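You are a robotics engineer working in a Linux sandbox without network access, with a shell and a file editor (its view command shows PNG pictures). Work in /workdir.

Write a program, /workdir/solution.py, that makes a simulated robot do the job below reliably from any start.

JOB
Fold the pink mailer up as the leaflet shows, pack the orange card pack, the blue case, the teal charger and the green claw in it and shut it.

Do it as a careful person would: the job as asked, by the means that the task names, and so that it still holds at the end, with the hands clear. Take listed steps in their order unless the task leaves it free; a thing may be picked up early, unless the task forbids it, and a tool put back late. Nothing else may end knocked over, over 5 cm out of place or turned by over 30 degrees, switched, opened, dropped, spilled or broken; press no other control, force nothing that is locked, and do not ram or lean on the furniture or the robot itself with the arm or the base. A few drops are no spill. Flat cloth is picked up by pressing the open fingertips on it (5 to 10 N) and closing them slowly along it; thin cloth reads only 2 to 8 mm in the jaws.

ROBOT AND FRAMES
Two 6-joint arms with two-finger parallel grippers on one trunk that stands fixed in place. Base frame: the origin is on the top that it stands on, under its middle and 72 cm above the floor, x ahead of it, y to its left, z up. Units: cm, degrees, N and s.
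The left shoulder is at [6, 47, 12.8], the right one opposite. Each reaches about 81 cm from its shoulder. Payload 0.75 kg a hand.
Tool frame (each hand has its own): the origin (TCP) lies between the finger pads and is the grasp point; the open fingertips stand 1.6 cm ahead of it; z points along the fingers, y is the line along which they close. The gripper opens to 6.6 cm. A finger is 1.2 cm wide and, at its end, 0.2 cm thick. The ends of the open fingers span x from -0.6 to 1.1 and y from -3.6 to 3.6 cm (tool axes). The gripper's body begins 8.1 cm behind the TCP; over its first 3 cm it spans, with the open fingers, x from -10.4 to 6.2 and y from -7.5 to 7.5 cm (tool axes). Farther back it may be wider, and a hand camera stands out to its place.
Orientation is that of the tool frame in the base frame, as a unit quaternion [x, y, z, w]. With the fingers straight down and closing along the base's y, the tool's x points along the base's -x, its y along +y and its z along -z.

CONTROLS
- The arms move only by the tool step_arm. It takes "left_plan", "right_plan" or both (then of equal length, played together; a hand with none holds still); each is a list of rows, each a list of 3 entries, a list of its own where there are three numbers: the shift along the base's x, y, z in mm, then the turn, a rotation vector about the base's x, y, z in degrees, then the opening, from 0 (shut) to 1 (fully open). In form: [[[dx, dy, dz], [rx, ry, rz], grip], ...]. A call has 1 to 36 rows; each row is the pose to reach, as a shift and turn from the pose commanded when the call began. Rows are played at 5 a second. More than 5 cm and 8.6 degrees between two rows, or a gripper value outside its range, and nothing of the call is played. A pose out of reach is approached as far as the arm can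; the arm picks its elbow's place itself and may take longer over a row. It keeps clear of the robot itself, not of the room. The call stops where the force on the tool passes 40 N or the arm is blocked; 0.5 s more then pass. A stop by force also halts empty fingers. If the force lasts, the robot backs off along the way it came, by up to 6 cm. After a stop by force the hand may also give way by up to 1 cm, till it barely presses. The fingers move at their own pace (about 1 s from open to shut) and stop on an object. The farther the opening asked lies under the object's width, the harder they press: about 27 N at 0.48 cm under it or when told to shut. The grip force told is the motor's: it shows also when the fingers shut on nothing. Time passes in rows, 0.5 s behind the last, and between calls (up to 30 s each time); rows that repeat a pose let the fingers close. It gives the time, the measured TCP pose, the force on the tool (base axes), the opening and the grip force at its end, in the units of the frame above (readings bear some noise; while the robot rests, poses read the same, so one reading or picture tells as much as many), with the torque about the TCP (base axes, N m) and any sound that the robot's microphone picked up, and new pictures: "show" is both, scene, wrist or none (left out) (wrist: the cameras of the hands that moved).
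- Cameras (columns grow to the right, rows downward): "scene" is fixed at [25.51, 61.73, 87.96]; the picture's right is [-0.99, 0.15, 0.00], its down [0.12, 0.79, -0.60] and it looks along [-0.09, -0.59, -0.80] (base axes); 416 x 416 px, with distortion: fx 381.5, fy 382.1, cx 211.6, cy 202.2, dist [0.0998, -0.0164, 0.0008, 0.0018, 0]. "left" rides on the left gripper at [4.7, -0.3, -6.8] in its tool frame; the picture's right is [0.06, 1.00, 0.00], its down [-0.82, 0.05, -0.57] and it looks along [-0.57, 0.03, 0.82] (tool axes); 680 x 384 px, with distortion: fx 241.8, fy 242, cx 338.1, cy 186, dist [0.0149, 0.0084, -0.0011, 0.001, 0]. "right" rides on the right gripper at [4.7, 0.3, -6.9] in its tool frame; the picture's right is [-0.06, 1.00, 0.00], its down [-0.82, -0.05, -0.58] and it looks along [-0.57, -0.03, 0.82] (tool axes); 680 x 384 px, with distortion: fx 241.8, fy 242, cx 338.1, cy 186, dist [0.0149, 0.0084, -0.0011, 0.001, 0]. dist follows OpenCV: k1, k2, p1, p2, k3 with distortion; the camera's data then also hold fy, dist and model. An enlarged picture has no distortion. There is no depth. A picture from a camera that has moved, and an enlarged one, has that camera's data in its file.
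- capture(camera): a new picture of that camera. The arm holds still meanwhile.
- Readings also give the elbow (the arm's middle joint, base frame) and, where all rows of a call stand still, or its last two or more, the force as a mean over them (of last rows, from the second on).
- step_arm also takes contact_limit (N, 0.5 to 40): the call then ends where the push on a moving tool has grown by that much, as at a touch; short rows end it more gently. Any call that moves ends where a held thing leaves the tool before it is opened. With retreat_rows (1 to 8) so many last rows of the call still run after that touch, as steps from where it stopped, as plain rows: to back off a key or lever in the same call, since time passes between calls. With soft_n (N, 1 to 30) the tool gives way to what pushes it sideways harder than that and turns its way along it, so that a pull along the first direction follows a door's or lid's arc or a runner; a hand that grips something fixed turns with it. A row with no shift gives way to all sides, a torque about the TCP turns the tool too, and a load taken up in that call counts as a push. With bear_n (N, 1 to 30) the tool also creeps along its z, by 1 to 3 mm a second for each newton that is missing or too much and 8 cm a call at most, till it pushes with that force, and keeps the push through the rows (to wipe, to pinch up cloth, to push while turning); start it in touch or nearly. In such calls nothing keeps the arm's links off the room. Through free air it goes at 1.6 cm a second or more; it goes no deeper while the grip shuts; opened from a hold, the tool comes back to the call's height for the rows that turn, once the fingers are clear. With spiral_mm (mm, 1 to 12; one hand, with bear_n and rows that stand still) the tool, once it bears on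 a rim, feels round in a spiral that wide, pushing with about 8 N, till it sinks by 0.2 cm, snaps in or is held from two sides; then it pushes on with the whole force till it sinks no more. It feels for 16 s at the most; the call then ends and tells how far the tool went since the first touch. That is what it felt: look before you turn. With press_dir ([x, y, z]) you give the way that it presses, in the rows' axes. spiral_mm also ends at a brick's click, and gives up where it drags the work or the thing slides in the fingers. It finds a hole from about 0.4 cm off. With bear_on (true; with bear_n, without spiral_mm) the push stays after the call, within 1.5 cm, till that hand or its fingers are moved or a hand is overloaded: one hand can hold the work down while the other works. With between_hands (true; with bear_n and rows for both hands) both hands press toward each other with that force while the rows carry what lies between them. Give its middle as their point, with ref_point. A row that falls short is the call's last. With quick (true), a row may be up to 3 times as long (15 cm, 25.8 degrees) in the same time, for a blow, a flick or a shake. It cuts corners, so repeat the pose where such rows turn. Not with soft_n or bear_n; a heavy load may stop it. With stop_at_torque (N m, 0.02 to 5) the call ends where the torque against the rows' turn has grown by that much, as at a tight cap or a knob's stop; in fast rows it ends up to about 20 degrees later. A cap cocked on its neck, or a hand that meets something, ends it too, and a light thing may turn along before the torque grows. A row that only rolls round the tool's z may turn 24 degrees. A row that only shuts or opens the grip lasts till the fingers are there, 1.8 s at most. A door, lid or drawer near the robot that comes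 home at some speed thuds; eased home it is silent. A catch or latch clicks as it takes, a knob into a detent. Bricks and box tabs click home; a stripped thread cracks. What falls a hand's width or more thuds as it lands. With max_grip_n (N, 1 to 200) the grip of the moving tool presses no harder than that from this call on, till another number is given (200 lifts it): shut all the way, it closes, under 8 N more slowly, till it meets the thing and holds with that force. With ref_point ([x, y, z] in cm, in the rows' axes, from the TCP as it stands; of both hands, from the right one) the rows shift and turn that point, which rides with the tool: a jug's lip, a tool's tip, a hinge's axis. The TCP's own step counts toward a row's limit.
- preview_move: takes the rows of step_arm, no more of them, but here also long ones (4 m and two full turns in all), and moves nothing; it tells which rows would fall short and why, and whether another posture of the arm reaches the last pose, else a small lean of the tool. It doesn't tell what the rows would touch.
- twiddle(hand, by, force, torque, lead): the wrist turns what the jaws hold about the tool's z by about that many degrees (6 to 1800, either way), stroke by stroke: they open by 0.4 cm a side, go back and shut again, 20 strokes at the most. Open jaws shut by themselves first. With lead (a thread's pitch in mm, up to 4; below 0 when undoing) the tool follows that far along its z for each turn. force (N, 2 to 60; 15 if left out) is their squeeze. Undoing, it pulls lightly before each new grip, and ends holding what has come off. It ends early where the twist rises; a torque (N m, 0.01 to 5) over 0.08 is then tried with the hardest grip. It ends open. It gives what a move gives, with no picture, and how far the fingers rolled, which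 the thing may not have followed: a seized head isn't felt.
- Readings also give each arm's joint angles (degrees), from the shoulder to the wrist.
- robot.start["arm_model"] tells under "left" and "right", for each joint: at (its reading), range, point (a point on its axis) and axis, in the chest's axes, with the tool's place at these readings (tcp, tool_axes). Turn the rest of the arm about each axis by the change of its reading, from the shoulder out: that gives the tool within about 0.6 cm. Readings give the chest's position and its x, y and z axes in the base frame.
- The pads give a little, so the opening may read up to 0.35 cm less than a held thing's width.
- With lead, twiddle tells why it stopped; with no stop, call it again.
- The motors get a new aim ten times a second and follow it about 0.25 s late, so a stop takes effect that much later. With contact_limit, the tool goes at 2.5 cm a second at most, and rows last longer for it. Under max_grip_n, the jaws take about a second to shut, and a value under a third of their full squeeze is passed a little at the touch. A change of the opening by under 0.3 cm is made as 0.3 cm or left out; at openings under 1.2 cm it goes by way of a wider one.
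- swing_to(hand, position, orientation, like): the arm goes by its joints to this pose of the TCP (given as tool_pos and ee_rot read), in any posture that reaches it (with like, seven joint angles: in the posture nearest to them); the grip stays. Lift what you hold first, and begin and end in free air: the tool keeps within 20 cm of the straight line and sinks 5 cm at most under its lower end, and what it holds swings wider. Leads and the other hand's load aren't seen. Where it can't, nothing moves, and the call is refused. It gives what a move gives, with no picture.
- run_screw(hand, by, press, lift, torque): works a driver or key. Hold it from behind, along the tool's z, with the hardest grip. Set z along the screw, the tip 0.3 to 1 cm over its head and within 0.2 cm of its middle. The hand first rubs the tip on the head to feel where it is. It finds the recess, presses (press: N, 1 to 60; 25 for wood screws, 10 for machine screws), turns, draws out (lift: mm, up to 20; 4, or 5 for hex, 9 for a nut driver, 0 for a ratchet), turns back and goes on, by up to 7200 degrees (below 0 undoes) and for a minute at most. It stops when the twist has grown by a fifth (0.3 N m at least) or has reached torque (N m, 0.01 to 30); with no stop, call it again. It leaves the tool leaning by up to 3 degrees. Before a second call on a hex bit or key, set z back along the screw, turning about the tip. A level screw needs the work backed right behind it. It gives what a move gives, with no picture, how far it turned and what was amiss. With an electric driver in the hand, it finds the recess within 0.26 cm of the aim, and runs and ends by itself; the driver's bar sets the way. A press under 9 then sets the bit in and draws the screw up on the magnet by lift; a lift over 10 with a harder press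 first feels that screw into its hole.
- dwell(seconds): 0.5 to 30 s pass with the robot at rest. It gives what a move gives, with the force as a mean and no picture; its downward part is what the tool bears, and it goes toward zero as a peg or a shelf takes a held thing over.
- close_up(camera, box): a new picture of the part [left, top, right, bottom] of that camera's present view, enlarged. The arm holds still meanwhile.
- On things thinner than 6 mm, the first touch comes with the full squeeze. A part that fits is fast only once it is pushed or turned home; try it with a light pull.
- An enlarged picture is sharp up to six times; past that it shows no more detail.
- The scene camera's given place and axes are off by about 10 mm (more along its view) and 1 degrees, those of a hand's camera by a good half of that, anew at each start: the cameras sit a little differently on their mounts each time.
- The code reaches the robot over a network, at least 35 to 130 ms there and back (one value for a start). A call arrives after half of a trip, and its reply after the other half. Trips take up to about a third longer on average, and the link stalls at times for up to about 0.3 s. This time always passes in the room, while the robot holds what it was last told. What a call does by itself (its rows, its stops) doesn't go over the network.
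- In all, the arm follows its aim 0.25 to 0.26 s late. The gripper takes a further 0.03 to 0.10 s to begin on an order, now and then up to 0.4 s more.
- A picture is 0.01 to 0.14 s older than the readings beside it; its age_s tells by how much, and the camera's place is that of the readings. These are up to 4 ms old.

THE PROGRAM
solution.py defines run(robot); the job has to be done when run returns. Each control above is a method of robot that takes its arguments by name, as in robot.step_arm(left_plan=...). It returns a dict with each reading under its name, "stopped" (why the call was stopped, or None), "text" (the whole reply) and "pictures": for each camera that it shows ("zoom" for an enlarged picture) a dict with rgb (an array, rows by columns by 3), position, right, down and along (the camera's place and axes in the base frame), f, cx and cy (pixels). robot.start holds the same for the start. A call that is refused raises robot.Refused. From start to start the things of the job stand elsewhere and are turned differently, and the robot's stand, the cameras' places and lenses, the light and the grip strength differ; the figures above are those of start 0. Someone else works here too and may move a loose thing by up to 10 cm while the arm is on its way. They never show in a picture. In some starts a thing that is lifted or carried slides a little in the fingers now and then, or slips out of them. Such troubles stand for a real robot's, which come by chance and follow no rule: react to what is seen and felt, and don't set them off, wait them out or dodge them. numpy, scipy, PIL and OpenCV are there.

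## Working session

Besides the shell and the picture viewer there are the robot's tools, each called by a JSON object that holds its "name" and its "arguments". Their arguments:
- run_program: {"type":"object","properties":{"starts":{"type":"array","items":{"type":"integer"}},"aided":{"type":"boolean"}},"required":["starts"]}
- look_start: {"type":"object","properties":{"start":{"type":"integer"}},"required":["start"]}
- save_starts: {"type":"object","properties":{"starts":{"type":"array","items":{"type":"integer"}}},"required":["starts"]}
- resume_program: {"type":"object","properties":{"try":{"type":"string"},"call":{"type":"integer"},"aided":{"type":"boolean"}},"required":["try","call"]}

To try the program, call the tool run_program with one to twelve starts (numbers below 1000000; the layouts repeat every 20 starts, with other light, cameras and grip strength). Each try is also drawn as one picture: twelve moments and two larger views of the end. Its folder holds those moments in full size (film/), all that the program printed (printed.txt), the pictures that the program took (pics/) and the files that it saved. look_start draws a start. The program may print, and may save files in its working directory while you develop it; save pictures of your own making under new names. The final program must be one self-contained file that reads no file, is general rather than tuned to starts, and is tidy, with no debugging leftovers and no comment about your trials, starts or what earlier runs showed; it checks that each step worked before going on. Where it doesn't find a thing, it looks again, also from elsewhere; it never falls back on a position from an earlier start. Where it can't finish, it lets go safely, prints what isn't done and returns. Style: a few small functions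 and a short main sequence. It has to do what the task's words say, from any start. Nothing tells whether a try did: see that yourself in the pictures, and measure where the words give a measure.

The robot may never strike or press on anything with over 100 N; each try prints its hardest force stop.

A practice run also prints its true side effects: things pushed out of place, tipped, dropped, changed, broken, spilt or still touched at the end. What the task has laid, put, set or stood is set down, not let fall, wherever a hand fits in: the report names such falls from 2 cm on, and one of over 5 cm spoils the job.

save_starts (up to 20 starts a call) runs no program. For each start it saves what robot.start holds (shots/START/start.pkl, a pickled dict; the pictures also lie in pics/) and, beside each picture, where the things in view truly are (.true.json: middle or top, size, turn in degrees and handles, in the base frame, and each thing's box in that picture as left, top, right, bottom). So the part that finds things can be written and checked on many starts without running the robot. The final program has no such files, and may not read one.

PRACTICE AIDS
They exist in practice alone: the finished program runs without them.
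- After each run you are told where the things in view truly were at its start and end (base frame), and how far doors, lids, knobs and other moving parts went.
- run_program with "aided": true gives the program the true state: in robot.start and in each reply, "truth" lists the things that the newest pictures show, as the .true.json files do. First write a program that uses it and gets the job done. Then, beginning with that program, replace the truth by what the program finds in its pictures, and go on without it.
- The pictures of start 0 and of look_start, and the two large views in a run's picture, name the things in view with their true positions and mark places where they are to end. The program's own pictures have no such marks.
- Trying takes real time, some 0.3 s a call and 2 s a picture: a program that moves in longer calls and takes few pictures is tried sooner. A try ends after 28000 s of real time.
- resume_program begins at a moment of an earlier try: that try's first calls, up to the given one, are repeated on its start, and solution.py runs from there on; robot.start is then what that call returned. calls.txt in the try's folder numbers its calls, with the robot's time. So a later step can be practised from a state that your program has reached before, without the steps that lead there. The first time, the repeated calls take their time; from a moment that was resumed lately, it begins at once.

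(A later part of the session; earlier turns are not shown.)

```bash
cd /workdir && cat dev.py e4.py build.py simrun.py sh.py
```

```text
# ======== development harness (not in the final program)
import pickle, base64, sys, time, traceback
np.set_printoptions(precision=2, suppress=True, linewidth=200)
class Spy:
    def __init__(s, robot, n=0):
        s.r=robot; s.start=robot.start; s.Refused=robot.Refused; s.log=[]; s.n=n; s.tag=''; s.cell=None; s.marks={}
        s.truth={t['name']:t for t in robot.start.get('truth',[])}
        s.log.append(s.strip('start',robot.start))
    def strip(s,name,r):
        e={k:v for k,v in r.items() if k!='pictures'}
        e.update(call=name,n=s.n,tag=s.tag,pictures={c:{k:v for k,v in p.items() if k!='rgb'} for c,p in (r.get('pictures') or {}).items()})
        if s.cell:
            e['aim']={h:tuple(s.cell.arms.aim[h]) for h in HANDS}; e['offset']=dict(s.cell.arms.offset); e['box']=dict(s.cell.box or {}); e['mounts']=dict(s.cell.mounts)
        return e
    def __getattr__(s,name):
        def call(**kw):
            r=getattr(s.r,name)(**kw); s.n+=1
            for t in r.get('truth',[]): s.truth[t['name']]=t
            s.log.append(s.strip(name,r)); return r
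        return call
TRUE={'front':'front wall','back':'back wall','lid':'lid','tuck':'tuck flap'}
for _n,_s in(('+','right'),('-','left')):
    TRUE.update({'outer'+_n:_s+' outer wall','top'+_n:_s+' wall top','inner'+_n:_s+' inner wall','front ear'+_n:_s+' front ear','back ear'+_n:_s+' back ear','wing'+_n:_s+' lid wing'})
def true_box(truth,box=None):
    m=truth['pink mailer']; b=dict(box or flat_box(0,0,0),x=m['centre'][0],y=m['centre'][1],yaw=m['yaw'])
    if box: b['yaw']+=180*round((box['yaw']-b['yaw'])/180)
    b.update({k:truth['pink mailer '+v]['now'] for k,v in TRUE.items() if 'pink mailer '+v in truth}); return b
def tag(cell,t): cell.robot.tag=t
def mark(cell,name):
    a={k:v for k,v in vars(cell.arms).items() if k not in('robot','reading')}; a['aim']={h:tuple(v) for h,v in a['aim'].items()}
    a['reading']={k:v for k,v in cell.arms.reading.items() if k not in('pictures','truth','text')}
    c={k:v for k,v in vars(cell).items() if k not in('robot','arms','scene')}
    cell.robot.marks[name]=pickle.dumps(dict(n=cell.robot.n,arms=a,cell=c,scene=cell.robot.scene_meta,truth=cell.robot.truth))
def run(robot):
    st=pickle.loads(base64.b64decode(STATE)) if STATE else None
    spy=Spy(robot,st['n'] if st else 0)
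    try:
        if st:
            cell=Cell.__new__(Cell); cell.arms=Arms.__new__(Arms); vars(cell).update(st['cell']); vars(cell.arms).update(st['arms'])
            cell.arms.aim={h:Posture(*v) for h,v in cell.arms.aim.items()}; cell.robot=cell.arms.robot=spy; spy.scene_meta=st['scene']
            cell.scene=View(dict(st['scene'],rgb=np.zeros((416,416,3))),'scene',cell.arms); spy.truth={**st['truth'],**spy.truth}
        else:
            spy.scene_meta=spy.log[0]['pictures']['scene']; cell=Cell(spy)
        spy.cell=cell
        main(cell)
    except Exception as e:
        print(' < '.join(f'{f.name}:{f.lineno}' for f in traceback.extract_tb(e.__traceback__)[::-1][:5]),repr(e)[:300])
    finally:
        pickle.dump(spy.log,open('log.pkl','wb')); pickle.dump(spy.marks,open('marks.pkl','wb'))
def true_board(truth):
    b=truth['small work board'];d=np.array(truth['teal charger']['centre'])-truth['orange card pack']['centre'];yaw=b['yaw']-90
    return b['centre'][0],b['centre'][1],yaw+(180 if d@turn(yaw*Z)[:,0]<0 else 0)
def aided_look(cell,*a,**k):
    if globals().get('SIM'): cell.box=true_box(cell.robot.truth,cell.box);return
    t=true_box(cell.robot.truth,cell.box);R,d=cell.gauge
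    t['x'],t['y'],_=turn(R*Z)@[t['x'],t['y'],0]+d;t['yaw']+=R;cell.box=t
    views=[cell.close_up(box_balls(t)[:,:3])]
    x=np.zeros(3);bx=lambda x:dict(t,x=t['x']+x[0],y=t['y']+x[1],yaw=t['yaw']+x[2])
    for reach in 5,3,3:
        m=[match_edges(v,frames(bx(x)),v.place,reach) for v in views]
        x,_=solve(lambda x:np.concatenate([misfit(v,frames(bx(x)),v.place,k) for v,k in zip(views,m)]),x,np.array([.2,.2,.5]),reach/6)
    cell.box=bx(x)
def set_gauge(cell):
    t=true_box(cell.robot.truth,cell.box);cell.gauge=0,np.array([cell.box['x']-t['x'],cell.box['y']-t['y'],0])
def fine_stroke(every):
    def stroke(cell,hand,path):
        t=cell.robot.tag;tag(cell,cell.robot.op+' '+hand[0])
        for i in range(0,len(path),every): cell.arms.move({hand:path[i:i+every]})
        tag(cell,t)
    return stroke
def angles(cell):
    b=true_box(cell.robot.truth,cell.box)
    return ' '.join(f"{k}:{v:.0f}" for k,v in b.items() if abs(v)>1.5)
def do(cell,name,f,*a):
    cell.robot.op=name;perform(cell,f(cell.box,*a));mark(cell,name);print(cell.robot.n,name,'>',angles(cell))
_choose=choose
def choose(cell,work,r):
    t=time.time();p=_choose(cell,work,r)
    if globals().get('SIM'): print('   plan',p.place,p.worker,[i for i,q in enumerate(work.ways) if q[0] is p.path],'hold',p.hold.tip[:2],p.hold.R[:,2],'%.1fs'%(time.time()-t))
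    return p
def peek(cell,*names):
    if globals().get('SIM'): return
    i=[list(PANELS).index(n) for n in names];k=np.isin(FACE_PANEL,i)
    return cell.close_up(placed(frames(cell.box),FACE[k],FACE_PANEL[k]))
def begin(cell):
    if globals().get('SIM'):
        cell.box=true_box(cell.robot.truth);cell.set_board(*true_board(cell.robot.truth));cell.park(RIGHT,LEFT)
    elif not hasattr(cell,'gauge'):
        set_gauge(cell);cell.set_board(*true_board(cell.robot.truth))
look=aided_look;stroke=fine_stroke(3)
def main(cell):
    begin(cell)
    do(cell,'front',fold_front)
    do(cell,'raise',raise_back)
    do(cell,'back',fold_back)
    for s in(-1,1):
        for w in('front','back'): do(cell,w+SIDE[s],fold_ear,w,s)
    for s in(-1,1):
        do(cell,'side'+SIDE[s],raise_side,s);do(cell,'roll'+SIDE[s],roll_side,s)
"""python3 build.py [exp.py [run.start mark]]  -> solution.py (no args: final program)"""
import sys,glob,pickle,base64
src=''.join(open(f).read() for f in sorted(glob.glob('/workdir/src/*.py')))
def rundir(a):
    if a=='-': return sorted(glob.glob('/workdir/runs/*'))[-1]
    n,*s=a.split('.');return sorted(glob.glob(f'/workdir/runs/{int(n):03d}_*'+(f'start{s[0]}' if s else '')))[0]
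if __name__=='__main__':
    if len(sys.argv)>1:
        st=''
        if len(sys.argv)>2:
            d=rundir(sys.argv[2]);b=pickle.load(open(d+'/marks.pkl','rb'))[sys.argv[3]];st=base64.b64encode(b).decode();print(d,'call',pickle.loads(b)['n'])
        src+=open('dev.py').read()+f'\nSTATE={st!r}\n'+open(sys.argv[1]).read()
    open('solution.py','w').write(src);compile(src,'solution.py','exec')
"""python3 simrun.py exp.py start"""
exec(open('/workdir/lib.py').read());exec(open('/workdir/simlib.py').read())
STATE='';SIM=True
exec(compile(open(sys.argv[1]).read(),sys.argv[1],'exec'))
sim=Sim(int(sys.argv[2]),globals().get('BOX'));os.chdir('/workdir/sim');t=time.time();run(sim);print('sim %.0f s in %.0f s'%(sim.d.time,time.time()-t))
if sim.film: tile([sim.film[int(i)] for i in np.unique(np.linspace(0,len(sim.film)-1,globals().get('FRAMES',15)).round())],5)
"""python3 sh.py run what [from [to]]: l,r hands (true tip in box frame), t truth"""
exec(open('/workdir/lib.py').read())
def f(v,n=1): return ' '.join(f'%.{n}f'%x for x in v)
def short(n): return ''.join(w[0] for w in n.split())+(n[-1] if n[-1] in '+-' else n[1])
what=sys.argv[2];lo=int(sys.argv[3]) if len(sys.argv)>3 else 0;hi=int(sys.argv[4]) if len(sys.argv)>4 else 9999;truth={}
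for e in (loadlog(sys.argv[1]) if sys.argv[1]!='s' else pickle.load(open('/workdir/sim/log.pkl','rb'))):
    now={t['name']:t for t in e.get('truth',[])};truth.update(now)
    if 'left_tool_pos' not in e or 'aim' not in e or not lo<=e['n']<=hi or (not e['tag'] and not e['stopped'] and 'a' not in what): continue
    b=true_box(truth,e['box']) if 'pink mailer' in truth and 'e' not in what else e['box'];Rb=turn(b['yaw']*Z);c=np.array([b['x'],b['y'],0]);o=''
    A=Arms.__new__(Arms);A.reading=e;A.offset=e['offset']
    for h in HANDS:
        if h[0] in what:
            p=A.pose(h);a=tip_of(h,e['aim'][h][0])[0]
            o+=f"|{h[0]} {f((p.tip-c)@Rb,2 if '2' in what else 1)} e {f((p.tip-a)@Rb,2 if '2' in what else 1)} F {f(np.array(e[h+'_wrist_force'])@Rb,0)} g{p.gap:.1f}"
    if 't' in what:
        o+=' '+' '.join(f"{short(k)}{b[k]:.0f}" for k,v in TRUE.items() if 'pink mailer '+v in now and abs(b[k])>1.5)+f" M{f([b['x'],b['y']])} {b['yaw']:.0f}"+(f" tilt{truth['pink mailer']['tilt']}" if truth['pink mailer']['tilt'] else '')
    snd=[l for l in e.get('text','').split('\n') if 'click' in l or 'sound' in l or 'thud' in l]
    print(e['n'],e['tag'],(e['stopped'] or '')[:70],o,*snd)
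```

```bash
cd /workdir && cat simlib.py lib.py mont.py && ls runs shots | head -80
```

```text
"""my own MuJoCo model of the cell, with the robot's API (no pictures; truth in each reply)"""
import mujoco,os
def _v(a): return ' '.join('%.6g'%x for x in np.ravel(a))
CREASE={'front':21,'back':21,'lid':19.4,'tuck':18.4,'outer':13.3,'top':12.8,'inner':12.8,'front ear':5.8,'back ear':5.8,'wing':12}
SIZES={'orange card pack':(8.5,5.2,2),'blue case':(10.5,3.9,2),'green claw':(8,3.7,3.5),'teal charger':(3.4,4.2,2.2)}
class Sim:
    class Refused(Exception): pass
    TORQUE=.008;KEEP=.545;YIELD=np.radians(13);RANGE=(-100,178)
    def __init__(s,start,box=None):
        s.start=pickle.load(open(f'/workdir/shots/{start%20}/start.pkl','rb'))
        T={t['name']:t for c in('scene','left','right') for t in json.load(open(f'/workdir/shots/{start%20}/pics/000_{c}.true.json'))['things']}
        box=box or true_box(T);meshes=[]
        def mesh(name,pts,extra): meshes.append(f'<mesh name="{name}" vertex="{_v(np.array(pts)/100)}"/>');return f'<geom name="{name}" type="mesh" mesh="{name}" {extra}/>'
        def cube(name,lo,hi,extra): lo,hi=np.minimum(lo,hi),np.maximum(lo,hi);return f'<geom name="{name}" type="box" pos="{_v((lo+hi)/200)}" size="{_v((hi-lo)/200)}" {extra}/>'
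        def panel(n):
            p=PANELS[n];c='class="card"';o=p.outline
            if n=='floor':
                g='<freejoint name="floor"/>'+cube(n,(-9.92,-6.66,0),(9.92,6.66,.3),c)
                for sx in(1,-1):
                    g+=cube(f'floor.e{sx}',(sx*10.37,-6.66,0),(sx*10.84,6.66,.3),c)+''.join(cube(f'floor.{sx}{a}',(sx*9.92,a,0),(sx*10.37,b,.3),c) for a,b in((-6.66,-4.87),(-2.15,2.15),(4.87,6.66)))
            else:
                g=f'<joint name="{n}" pos="{_v(p.crease/100)}" axis="{_v(np.cross(p.outward,Z))}" range="{_v(s.RANGE)}" damping="{CREASE[n.strip("+-")]*.0002}" armature="2e-5"/>'
                if 'inner' in n:
                    sx=p.outward[0];o=o[abs(o[:,1])>5];g+=''.join(cube(f'{n}.tab{t}',(sx*23.7,t*2.5,.03),(sx*24.08,t*4.5,.27),c) for t in(1,-1))
                g+=mesh(n,[(x,y,z) for x,y in o for z in(0,.3)],c)
            pos=f'pos="{box["x"]/100} {box["y"]/100} 0" euler="0 0 {box["yaw"]}"' if n=='floor' else ''
            return f'<body name="{n}" {pos}>{g}'+''.join(panel(k) for k,q in PANELS.items() if q.parent==n)+'</body>'
        def arm(h):
            x='';pos=SHOULDER[h];c=f'class="{h}"'
            for i in range(6):
                x+=f'<body pos="{_v(pos/100)}" gravcomp="1"><inertial pos="0 0 0" mass=".3" diaginertia="1e-3 1e-3 1e-3"/><joint name="{h}{i}" axis="{_v(AXES[i])}" damping="{STIFFNESS[i]*.08}" armature="{STIFFNESS[i]*5e-4}" frictionloss="{(LAG[i]+4*LAG_PER_LOAD[i])*STIFFNESS[i]}" solreffriction=".004 1" solimpfriction=".99 .99 .001"/>'
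                if i in(1,2): x+=f'<geom name="{h} arm.{i}" type="capsule" fromto="0 0 0 {_v(LINKS[i]/100)}" size=".03" {c}/>'
                pos=LINKS[i]
            x+=f'<body pos="{_v(TIP/100)}" gravcomp="1">'+cube(h+' rail',(-2.2,-7.5,-11.5),(1.8,7.5,-9),c)+cube(h+' cam',(3.6,-1,-10.3),(5.9,1,-8),c)+cube(h+' block',(-10.7,-2.6,-15),(-2,2.6,-10.8),c)+cube(h+' motor',(-2.8,-3,-22),(2.3,3,-11),c)
            for t in(1,-1):
                pts=[(a,t*b,z) for z,xs,ys in((0,(-.6,.6),(0,.18)),(-5.6,(-2.8,2.2),(.45,2.4)),(-6.7,(-3.2,2.5),(.55,2.5)),(-8.8,(-2,1.6),(.6,2.5))) for a in xs for b in ys]
                x+=f'<body gravcomp="1"><inertial pos="0 0 0" mass=".08" diaginertia="1e-4 1e-4 1e-4"/><joint name="{h}f{t}" type="slide" axis="0 {t} 0" range="0 .033" damping="200" armature="1"/>'+mesh(f'{h} finger{"AB"[t<0]}',pts,c)+'</body>'
            return x+'</body>'*7
        things=''.join(f'<body name="{n}" pos="{_v(np.array(T[n]["centre"])/100)}" euler="0 0 {T[n]["yaw"]}"><freejoint/><geom name="{n}" type="box" size="{_v(np.array(z)/200)}" mass="{.2 if "board" in n else .04}" rgba="{c} 1"/></body>' for (n,z),c in zip({**SIZES,'small work board':(16,32,.6)}.items(),('1 .5 0','0 .3 1','0 .7 0','0 .7 .7','.3 .3 .35')))
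        b=T['small work board'];Rb=turn((b['yaw']-90)*Z);cb=np.array(b['centre'])*[1,1,0]
        body=f'<geom name="table" type="box" size=".4 .8 .01" pos="{_v((cb+Rb@[-19,-30,-1])/100)}" euler="0 0 {b["yaw"]-90}" rgba=".8 .8 .8 1"/><geom name="leaflet" type="box" size=".005 .21 .15" pos="{_v((cb+Rb@[-35,-30,15])/100)}" euler="0 0 {b["yaw"]-90}" rgba="1 1 .8 1" group="3"/><geom name="pole" type="cylinder" size=".048 .04" pos="0 0 .046"/><geom name="pole.2" type="cylinder" size=".016 .3" pos="0 0 .35" group="3"/>'+panel('floor')+arm(LEFT)+arm(RIGHT)+things
        act=''.join(f'<position joint="{h}{i}" kp="{STIFFNESS[i]}"/>' for h in HANDS for i in range(6))+''.join(f'<position joint="{h}f{t}" kp="11000" forcerange="-27 27"/>' for h in HANDS for t in(1,-1))
        s.m=m=mujoco.MjModel.from_xml_string(f'''<mujoco><option timestep=".002" cone="elliptic" impratio="10" integrator="implicitfast"><flag multiccd="enable"/></option>
<default><geom friction=".4" solref=".005 1" solimp=".97 .995 .001"/><default class="card"><geom density="160" rgba=".9 .5 .6 1"/></default>
<default class="left"><geom friction="1" contype="2" conaffinity="5" rgba=".25 .25 .5 1" density="100"/></default><default class="right"><geom friction="1" contype="4" conaffinity="3" rgba=".25 .45 .25 1" density="100"/></default></default>
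<asset>{"".join(meshes)}</asset><worldbody>{body}</worldbody><actuator>{act}</actuator><equality>{"".join(f'<joint joint1="{h}f1" joint2="{h}f-1" solref=".005 1"/>' for h in HANDS)}</equality></mujoco>''')
        s.d=d=mujoco.MjData(m);s.names=list(PANELS)[1:];J=[m.joint(n) for n in s.names];s.jid=[j.id for j in J];s.adr=[j.qposadr[0] for j in J]
        s.M=np.array([CREASE[n.strip('+-')] for n in s.names])*s.TORQUE;d.qpos[s.adr]=np.radians([box[n] for n in s.names]);s.rest=d.qpos[s.adr].copy();s.top=np.where(s.rest>.02,s.rest/.62+.09,0)
        s.qa={h:[m.joint(f'{h}{i}').qposadr[0] for i in range(6)] for h in HANDS};s.cmd={};s.grip={h:1 for h in HANDS};s.latched=set();s.film=[];s.touch={};s.shoot=None
        for k,h in enumerate(HANDS):
            s.cmd[h]=np.array(s.start[h+'_tool_pos']),Rotation.from_quat(s.start[h+'_ee_rot']).as_matrix();d.qpos[s.qa[h]]=d.ctrl[6*k:6*k+6]=s.ik(h,*s.cmd[h])
            for t in(1,-1): d.joint(f'{h}f{t}').qpos=.033
        d.ctrl[12:]=.033;mujoco.mj_forward(m,d);s.start['truth']=s.truth()
    def ik(s,h,p,R):
        q=joints_for(h,p+R@TIP,R);pts,ax,_=chain(h,q);W=(8.8,pts[2],2),(5.9,pts[4],4),(8.8,(pts[4]+pts[5])/2,6)
        if leeway(q)<-4: s.touch['LIMIT '+h]=np.degrees(q).round()
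        return q+SAG*sum(-w/100*np.cross(ax,at-pts)[:,2]*(np.arange(6)<j) for w,at,j in W)
    def creases(s):
        a=s.d.qpos[s.adr];s.top=np.maximum(s.top,abs(a));g=np.sign(a-s.rest);q=a*g;r=s.rest*g;D=np.radians
        lim=lambda f:np.where(q>0,np.maximum(0,np.minimum(f*(q-D(5)),q-D(14))),q-D(1.5))
        r=np.where(q>0,np.maximum(r,np.minimum(lim(.47),q-.53*s.top)),r);r+=np.maximum(0,lim(.62)-r)*.02/3;s.rest=r*g
        k=s.M/np.maximum(.53*s.top,s.YIELD);rest=s.rest.copy()
        for n in '+-':
            i=[s.names.index(w+n) for w in('outer','top','inner')]
            if n not in s.latched and abs(np.degrees(a[i].sum())-270)<3 and abs(np.degrees(a[i])-90).max()<12: s.latched.add(n);s.touch['click'+n]=0
            if n in s.latched: rest[i]=np.pi/2;k[i]=3
        s.m.jnt_stiffness[s.jid]=k;s.m.qpos_spring[s.adr]=rest
    def advance(s,goal,T):
        m,d=s.m,s.d;a=d.ctrl[:12].copy();n=round(T/.02);f=np.zeros(6);hard=False
        for i in range(n):
            d.ctrl[:12]=a+(goal-a)*(i+1)/n
            want=np.repeat([s.grip[h]*.033 if s.grip[h]>0 else -.0024 for h in HANDS],2);d.ctrl[12:]+=np.clip(want-d.ctrl[12:],-.0007,.0007)
            s.creases();mujoco.mj_step(m,d,10)
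            if i%3==0:
                tot={}
                for j in range(d.ncon):
                    g=sorted(m.geom(int(x)).name.split('.')[0] for x in d.contact[j].geom)
                    if any(x.startswith(('left','right','pole','leaflet')) for x in g) or ('small work board' in g and any(x in PANELS for x in g)):
                        mujoco.mj_contactForce(m,d,j,f);tot['/'.join(g)]=tot.get('/'.join(g),0)+f[0]
                for k,v in tot.items():
                    if v>.2: s.touch[k]=max(s.touch.get(k,0),round(v))
                    hard|=v>60
        if s.shoot and d.time>=s.shoot[0]: s.shoot[0]=d.time+s.shoot[1];s.film.append(s.render(*s.shoot[2:]))
        return hard
    def truth(s):
        o=[]
        for n,b in [('pink mailer','floor')]+[(n,n) for n in [*SIZES,'small work board']]:
            b=s.d.body(b);R=b.xmat.reshape(3,3);o.append(dict(name=n,centre=list(b.xpos*100),yaw=np.degrees(np.arctan2(R[1,0],R[0,0])),tilt=round(np.degrees(np.arccos(min(1,R[2,2]))))))
        return o+[dict(name='pink mailer '+TRUE[n],now=np.degrees(s.d.qpos[a])) for n,a in zip(s.names,s.adr)]
    def reply(s,stopped=None):
        r=dict(stopped=stopped,clock=s.d.time,truth=s.truth(),text='sound '+' '.join(f'{k}:{v}' for k,v in s.touch.items()).replace('left ','L').replace('right ','R').replace('finger','f') if s.touch else '');s.touch={}
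        for h in HANDS:
            pts,_,R=chain(h,s.d.qpos[s.qa[h]]);r.update({h+'_tool_pos':pts[5],h+'_ee_rot':Rotation.from_matrix(R).as_quat(),h+'_finger_gap':200*s.d.joint(h+'f1').qpos[0],h+'_wrist_force':0*Z})
        return r
    def step_arm(s,**kw):
        plans={h:kw[h+'_plan'] for h in HANDS if h+'_plan' in kw};base=dict(s.cmd);goal=s.d.ctrl[:12].copy()
        for rows in zip(*plans.values()):
            for h,(p,r,g) in zip(plans,rows):
                s.cmd[h]=base[h][0]+np.array(p)/10,turn(r)@base[h][1];k=HANDS.index(h);goal[6*k:6*k+6]=s.ik(h,*s.cmd[h]);s.grip[h]=g
            if s.advance(goal,.2): return s.reply('force')
        s.advance(goal,.4);return s.reply()
    def swing_to(s,hand,position,orientation): return s.step_arm(**{hand+'_plan':[[10*(position-s.cmd[hand][0]),[0,0,0],1]]})
    def dwell(s,seconds): s.advance(s.d.ctrl[:12].copy(),seconds);return s.reply()
    def render(s,at,az,el,size,n=260):
        """view of the point `at` of the box frame"""
        b=s.d.body('floor');Rb=turn(s.truth()[0]['yaw']*Z);c=b.xpos*[1,1,0]+Rb@at/100;w=Rb@[cos(az)*cos(el),sin(az)*cos(el),sin(el)];u=unit(np.cross(Z,w));v=np.cross(u,w)
        t=np.linspace(-.5,.5,n)*size/100;rays=unit(-w+u*t[None,:,None]+v*t[:,None,None]).reshape(-1,3);g=np.zeros(n*n,'i4');dist=np.zeros(n*n);nr=np.zeros(n*n*3)
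        mujoco.mj_multiRay(s.m,s.d,c+w,rays.ravel(),np.array([1,0,0,0,0,0],'u1'),1,-1,g,dist,nr,n*n,5)
        sh=.45+.55*abs(nr.reshape(-1,3)@unit(w+.6*Z+.5*u));im=(s.m.geom_rgba[g,2::-1]*sh[:,None]*255*(g>=0)[:,None]).reshape(n,n,3);g=s.m.geom_bodyid[g].reshape(n,n)
        im[1:,1:][(g[1:,1:]!=g[:-1,1:])|(g[1:,1:]!=g[1:,:-1])]*=.5;im=im.astype('u1');cv2.putText(im,'%.1f'%s.d.time,(2,12),0,.4,(0,255,255));return im
    def record(s,every,*view): s.shoot=[0,every,np.array(view[0],float),*view[1:]] if every else None
"""offline access to the program's functions and to runs"""
import build,glob,json
open('/tmp/_lib_src.py','w').write(build.src+open('/workdir/dev.py').read())
exec(compile(open('/tmp/_lib_src.py').read(),'/tmp/_lib_src.py','exec'))
from build import rundir
def loadlog(a): return pickle.load(open(rundir(a)+'/log.pkl','rb'))
def loadviews(a,only=None):
    d=rundir(a);arms=Arms.__new__(Arms);out=[]
    L=loadlog(a);files=sorted(f for f in glob.glob(d+'/pics/*.png') if '/000_' not in f);k=0;truth={}
    for e in L:
        if 'left_tool_pos' in e: arms.reading=e
        for t in e.get('truth',[]): truth[t['name']]=t
        if e['call']=='start': continue
        for c,p in e['pictures'].items():
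            f=files[k];k+=1;assert f.endswith(c+'.png'),(f,c)
            if only is not None and e['n'] not in only: continue
            v=View(dict(p,rgb=cv2.imread(f)[...,::-1]),'scene' if c=='zoom' else c,arms);v.e=e;v.file=f;v.truth=dict(truth);v.reading=arms.reading
            v.place=v.true_place(e['mounts'][v.camera],e['offset'].get(v.camera));out.append(v)
    return out
def overlay(v,box,scale=1,gain=1):
    im=np.clip(v.rgb[...,::-1]*gain,0,255).astype('u1');im=cv2.resize(im,None,fx=scale,fy=scale,interpolation=cv2.INTER_AREA if scale<1 else cv2.INTER_CUBIC)
    if box:
        for p in edges_in(v,frames(box),v.place)[2]: im[int((p[1]+.5)*scale),int((p[0]+.5)*scale)]=(0,255,0)
    return im
def tile(ims,cols,out='/workdir/v/a.png'):
    h=max(i.shape[0] for i in ims);rows=[np.hstack([np.pad(i,((0,h-i.shape[0]),(0,2),(0,0))) for i in ims[k:k+cols]]) for k in range(0,len(ims),cols)]
    w=max(r.shape[1] for r in rows);cv2.imwrite(out,np.vstack([np.pad(r,((0,2),(0,w-r.shape[1]),(0,0))) for r in rows]))
import sys
from PIL import Image
def mont(files,out,cols=3,scale=1.0):
    ims=[Image.open(f).convert('RGB') for f in files]
    ims=[i.resize((int(i.width*scale),int(i.height*scale)),Image.LANCZOS) for i in ims]
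    w=max(i.width for i in ims);h=max(i.height for i in ims)
    rows=(len(ims)+cols-1)//cols
    W=Image.new('RGB',(w*cols,h*rows))
    for k,i in enumerate(ims): W.paste(i,(w*(k%cols),h*(k//cols)))
    W.save(out)
if __name__=='__main__':
    mont(sys.argv[4:],sys.argv[1],int(sys.argv[2]),float(sys.argv[3]))
runs:
002_start1
003_start8
004_start8
005_start10
006_start10
007_start10
007_start15
007_start2
008_start10
009_start10
010_start10
010_start35
011_start10
012_start10
013_start10
014_start10
015_start19
016_start10
016_start19
016_start5
017_start10
018_start10
019_start10
020_start10
021_start10

shots:
0
1
10
11
12
13
14
15
16
17
18
19
2
3
4
5
6
7
8
9
```

View /workdir/start0/pics/000_scene.png

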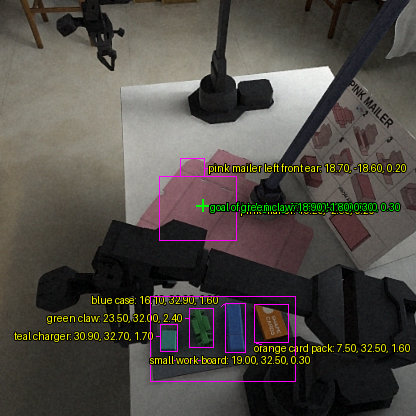

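```bash
cd /workdir && time python3 simrun.py e4.py 10; python3 sh.py s lrt | cut -c1-260
```

```text
   plan [ 24.  -2. 107.] left [11] hold [3.  2.5] [-0.   -0.69 -0.72] 1.5s
   plan [ 23.65  -2.18 106.65] left [11] hold [3.  2.5] [-0.   -0.69 -0.72] 1.1s
25 front > front:98 front ear+:-51 front ear-:-51 x:24 y:-2 yaw:107
   plan [ 26.     0.   186.59] right [0] hold [-4. -1.] [-0.15  0.09 -0.98] 0.9s
   plan [ 26.44  -1.36 174.45] right [2] hold [-4. -1.] [-0.15  0.09 -0.98] 1.2s
48 raise > front:98 tuck:19 front ear+:-51 front ear-:-51 x:26 yaw:175
choose:752 < choose:1086 < perform:839 < do:1083 < main:6 Failed('no place on the table suits this step')
sim 127 s in 29 s
13 front l  |l 3.1 -10.4 1.1 e 0.1 -0.6 0.0 F 0 0 0 g6.6|r 3.0 2.5 0.7 e -0.0 -0.0 -0.0 F 0 0 0 g-0.1  M23.7 -2.2 107 sound floor/RfA:10 floor/RfB:10 LfA/table:18
14 front l  |l 3.0 -9.2 3.9 e -0.1 -0.1 0.4 F 0 0 0 g6.6|r 3.0 2.5 0.7 e -0.0 0.0 -0.0 F 0 0 0 g-0.1 fr25 M23.6 -2.2 107 sound LfA/table:18 floor/RfA:11 floor/RfB:11 front/LfA:10
15 front l  |l 2.2 -11.5 4.4 e 0.1 0.0 -0.4 F 0 0 0 g6.6|r 3.0 2.5 0.7 e 0.0 0.0 -0.0 F 0 0 0 g-0.1 fr14 M23.6 -2.2 107 sound floor/RfA:10 floor/RfB:10 front/LfA:6
16 front l  |l 2.3 -11.5 2.2 e 0.1 -0.7 -0.0 F 0 0 0 g6.6|r 3.0 2.5 0.7 e 0.0 0.0 -0.0 F 0 0 0 g-0.1 fr14 M23.6 -2.2 107 sound floor/RfA:10 floor/RfB:10 LfA/table:14
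17 front l  |l 2.0 -9.8 4.4 e -0.2 -0.1 0.6 F 0 0 0 g6.6|r 3.0 2.5 0.7 e 0.0 0.0 -0.0 F 0 0 0 g-0.1 fr26 M23.6 -2.2 107 sound LfA/table:13 floor/RfA:10 floor/RfB:10 front/LfA:2
18 front l  |l 2.0 -8.7 6.2 e -0.2 -0.6 0.3 F 0 0 0 g6.6|r 3.0 2.5 0.7 e 0.0 0.0 -0.0 F 0 0 0 g-0.1 fr45 M23.6 -2.2 107 sound floor/RfA:10 floor/RfB:10 front/LfA:4
19 front l  |l 2.0 -5.2 7.9 e -0.1 -0.7 0.6 F 0 0 0 g6.6|r 3.0 2.5 0.7 e 0.0 0.0 -0.0 F 0 0 0 g-0.1 fr84 M23.6 -2.2 107 sound floor/RfA:10 floor/RfB:10 front/LfA:3
20 front l  |l 2.4 -2.5 5.8 e -0.2 -0.3 0.7 F 0 0 0 g3.5|r 3.0 2.5 0.7 e 0.0 0.0 -0.0 F 0 0 0 g-0.1 fr126 M23.6 -2.2 107 sound floor/RfA:10 floor/RfB:10 front/LfA:3
21 front l  |l 2.9 -0.4 2.7 e 0.3 2.5 -3.2 F 0 0 0 g3.5|r 3.0 2.5 0.7 e 0.0 0.0 -0.0 F 0 0 0 g-0.1 fr167 fe+-90 fe--90 M23.6 -2.2 107 sound floor/RfA:10 floor/RfB:10 front/LfA:19
22 front l  |l 2.5 -3.1 6.1 e -0.0 -0.2 0.3 F 0 0 0 g3.5|r 3.0 2.5 0.7 e 0.0 0.0 -0.0 F 0 0 0 g-0.1 fr119 fe+-51 fe--51 M23.6 -2.2 107 sound floor/RfA:11 floor/RfB:10 front/LfA:13
23 front l  |l 2.6 -6.9 8.1 e 0.0 0.0 -0.3 F 0 0 0 g3.5|r 3.0 2.5 0.7 e 0.1 0.0 -0.0 F 0 0 0 g-0.1 fr98 fe+-51 fe--51 M23.6 -2.2 107 sound floor/RfA:10 floor/RfB:10 front/LfA:1
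24 front l  |l 2.6 -8.7 9.4 e 0.0 0.0 -0.3 F 0 0 0 g3.5|r 3.0 2.5 0.7 e 0.1 0.0 -0.0 F 0 0 0 g-0.1 fr98 fe+-51 fe--51 M23.6 -2.2 107 sound floor/RfA:10 floor/RfB:10
38 raise r  |l -4.0 -1.1 0.3 e -0.0 -0.0 -0.0 F 0 0 0 g-0.1|r -4.0 28.7 1.1 e 0.0 0.2 -0.0 F 0 0 0 g6.6 fr98 fe+-51 fe--51 M26.5 -1.4 174 sound floor/LfA:22 floor/LfB:7 RfB/table:25
39 raise r  |l -4.0 -1.1 0.3 e -0.0 -0.1 -0.0 F 0 0 0 g-0.1|r -4.0 28.3 3.1 e 0.0 0.5 -0.2 F 0 0 0 g6.6 fr98 li5 tu5 fe+-51 fe--51 M26.5 -1.3 174 sound floor/LfA:19 floor/LfB:8 RfB/table:5 RfB/tuck:13
40 raise r  |l -4.0 -1.0 0.3 e -0.1 -0.1 -0.0 F 0 0 0 g-0.1|r -3.2 30.2 4.7 e 0.0 0.0 -0.0 F 0 0 0 g6.6 fr98 fe+-51 fe--51 M26.5 -1.3 174 sound floor/LfA:17 floor/LfB:9 RfB/tuck:15
41 raise r  |l -4.0 -1.0 0.3 e -0.1 -0.1 -0.0 F 0 0 0 g-0.1|r -3.2 30.1 2.2 e -0.0 0.6 -0.0 F 0 0 0 g6.6 fr98 fe+-51 fe--51 M26.5 -1.3 174 sound floor/LfA:15 floor/LfB:6 RfB/table:23
42 raise r  |l -4.0 -1.0 0.3 e -0.1 -0.1 -0.0 F 0 0 0 g-0.1|r -3.2 29.3 3.3 e -0.1 0.8 -0.3 F 0 0 0 g6.6 fr98 li2 tu4 fe+-51 fe--51 M26.5 -1.3 175 sound RfB/table:35 floor/LfA:17 floor/LfB:8 RfB/tuck:14
43 raise r  |l -4.1 -1.0 0.3 e -0.1 -0.1 -0.0 F 0 0 0 g-0.1|r -3.0 24.5 13.6 e 0.0 0.0 -0.0 F 0 0 0 g6.6 fr98 tu19 fe+-51 fe--51 M26.5 -1.2 175 sound floor/LfA:18 floor/LfB:9 RfB/tuck:16
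44 raise r  |l -4.1 -1.0 0.3 e -0.1 -0.1 -0.0 F 0 0 0 g-0.1|r -3.1 11.7 24.0 e -0.0 -0.0 -0.1 F 0 0 0 g6.6 fr98 tu19 fe+-51 fe--51 M26.5 -1.2 175 sound floor/LfA:15 floor/LfB:7
45 raise r  |l -4.1 -1.0 0.3 e -0.1 -0.1 -0.0 F 0 0 0 g-0.1|r -3.1 5.7 25.5 e 0.0 0.0 0.2 F 0 0 0 g6.6 fr98 tu19 fe+-51 fe--51 M26.5 -1.2 175 sound floor/LfA:15 floor/LfB:6
46 raise r  |l -4.1 -0.9 0.3 e -0.1 -0.1 -0.0 F 0 0 0 g-0.1|r -3.0 19.7 20.2 e 0.0 0.0 0.0 F 0 0 0 g6.6 fr98 tu19 fe+-51 fe--51 M26.5 -1.2 175 sound floor/LfA:15 floor/LfB:6
47 raise r  |l -4.1 -0.9 0.3 e -0.1 -0.1 -0.0 F 0 0 0 g-0.1|r -3.0 27.5 18.2 e 0.0 0.0 -0.0 F 0 0 0 g6.6 fr98 tu19 fe+-51 fe--51 M26.5 -1.2 175 sound floor/LfA:15 floor/LfB:6
real	0m29.680s
user	0m24.319s
sys	0m3.394s
```

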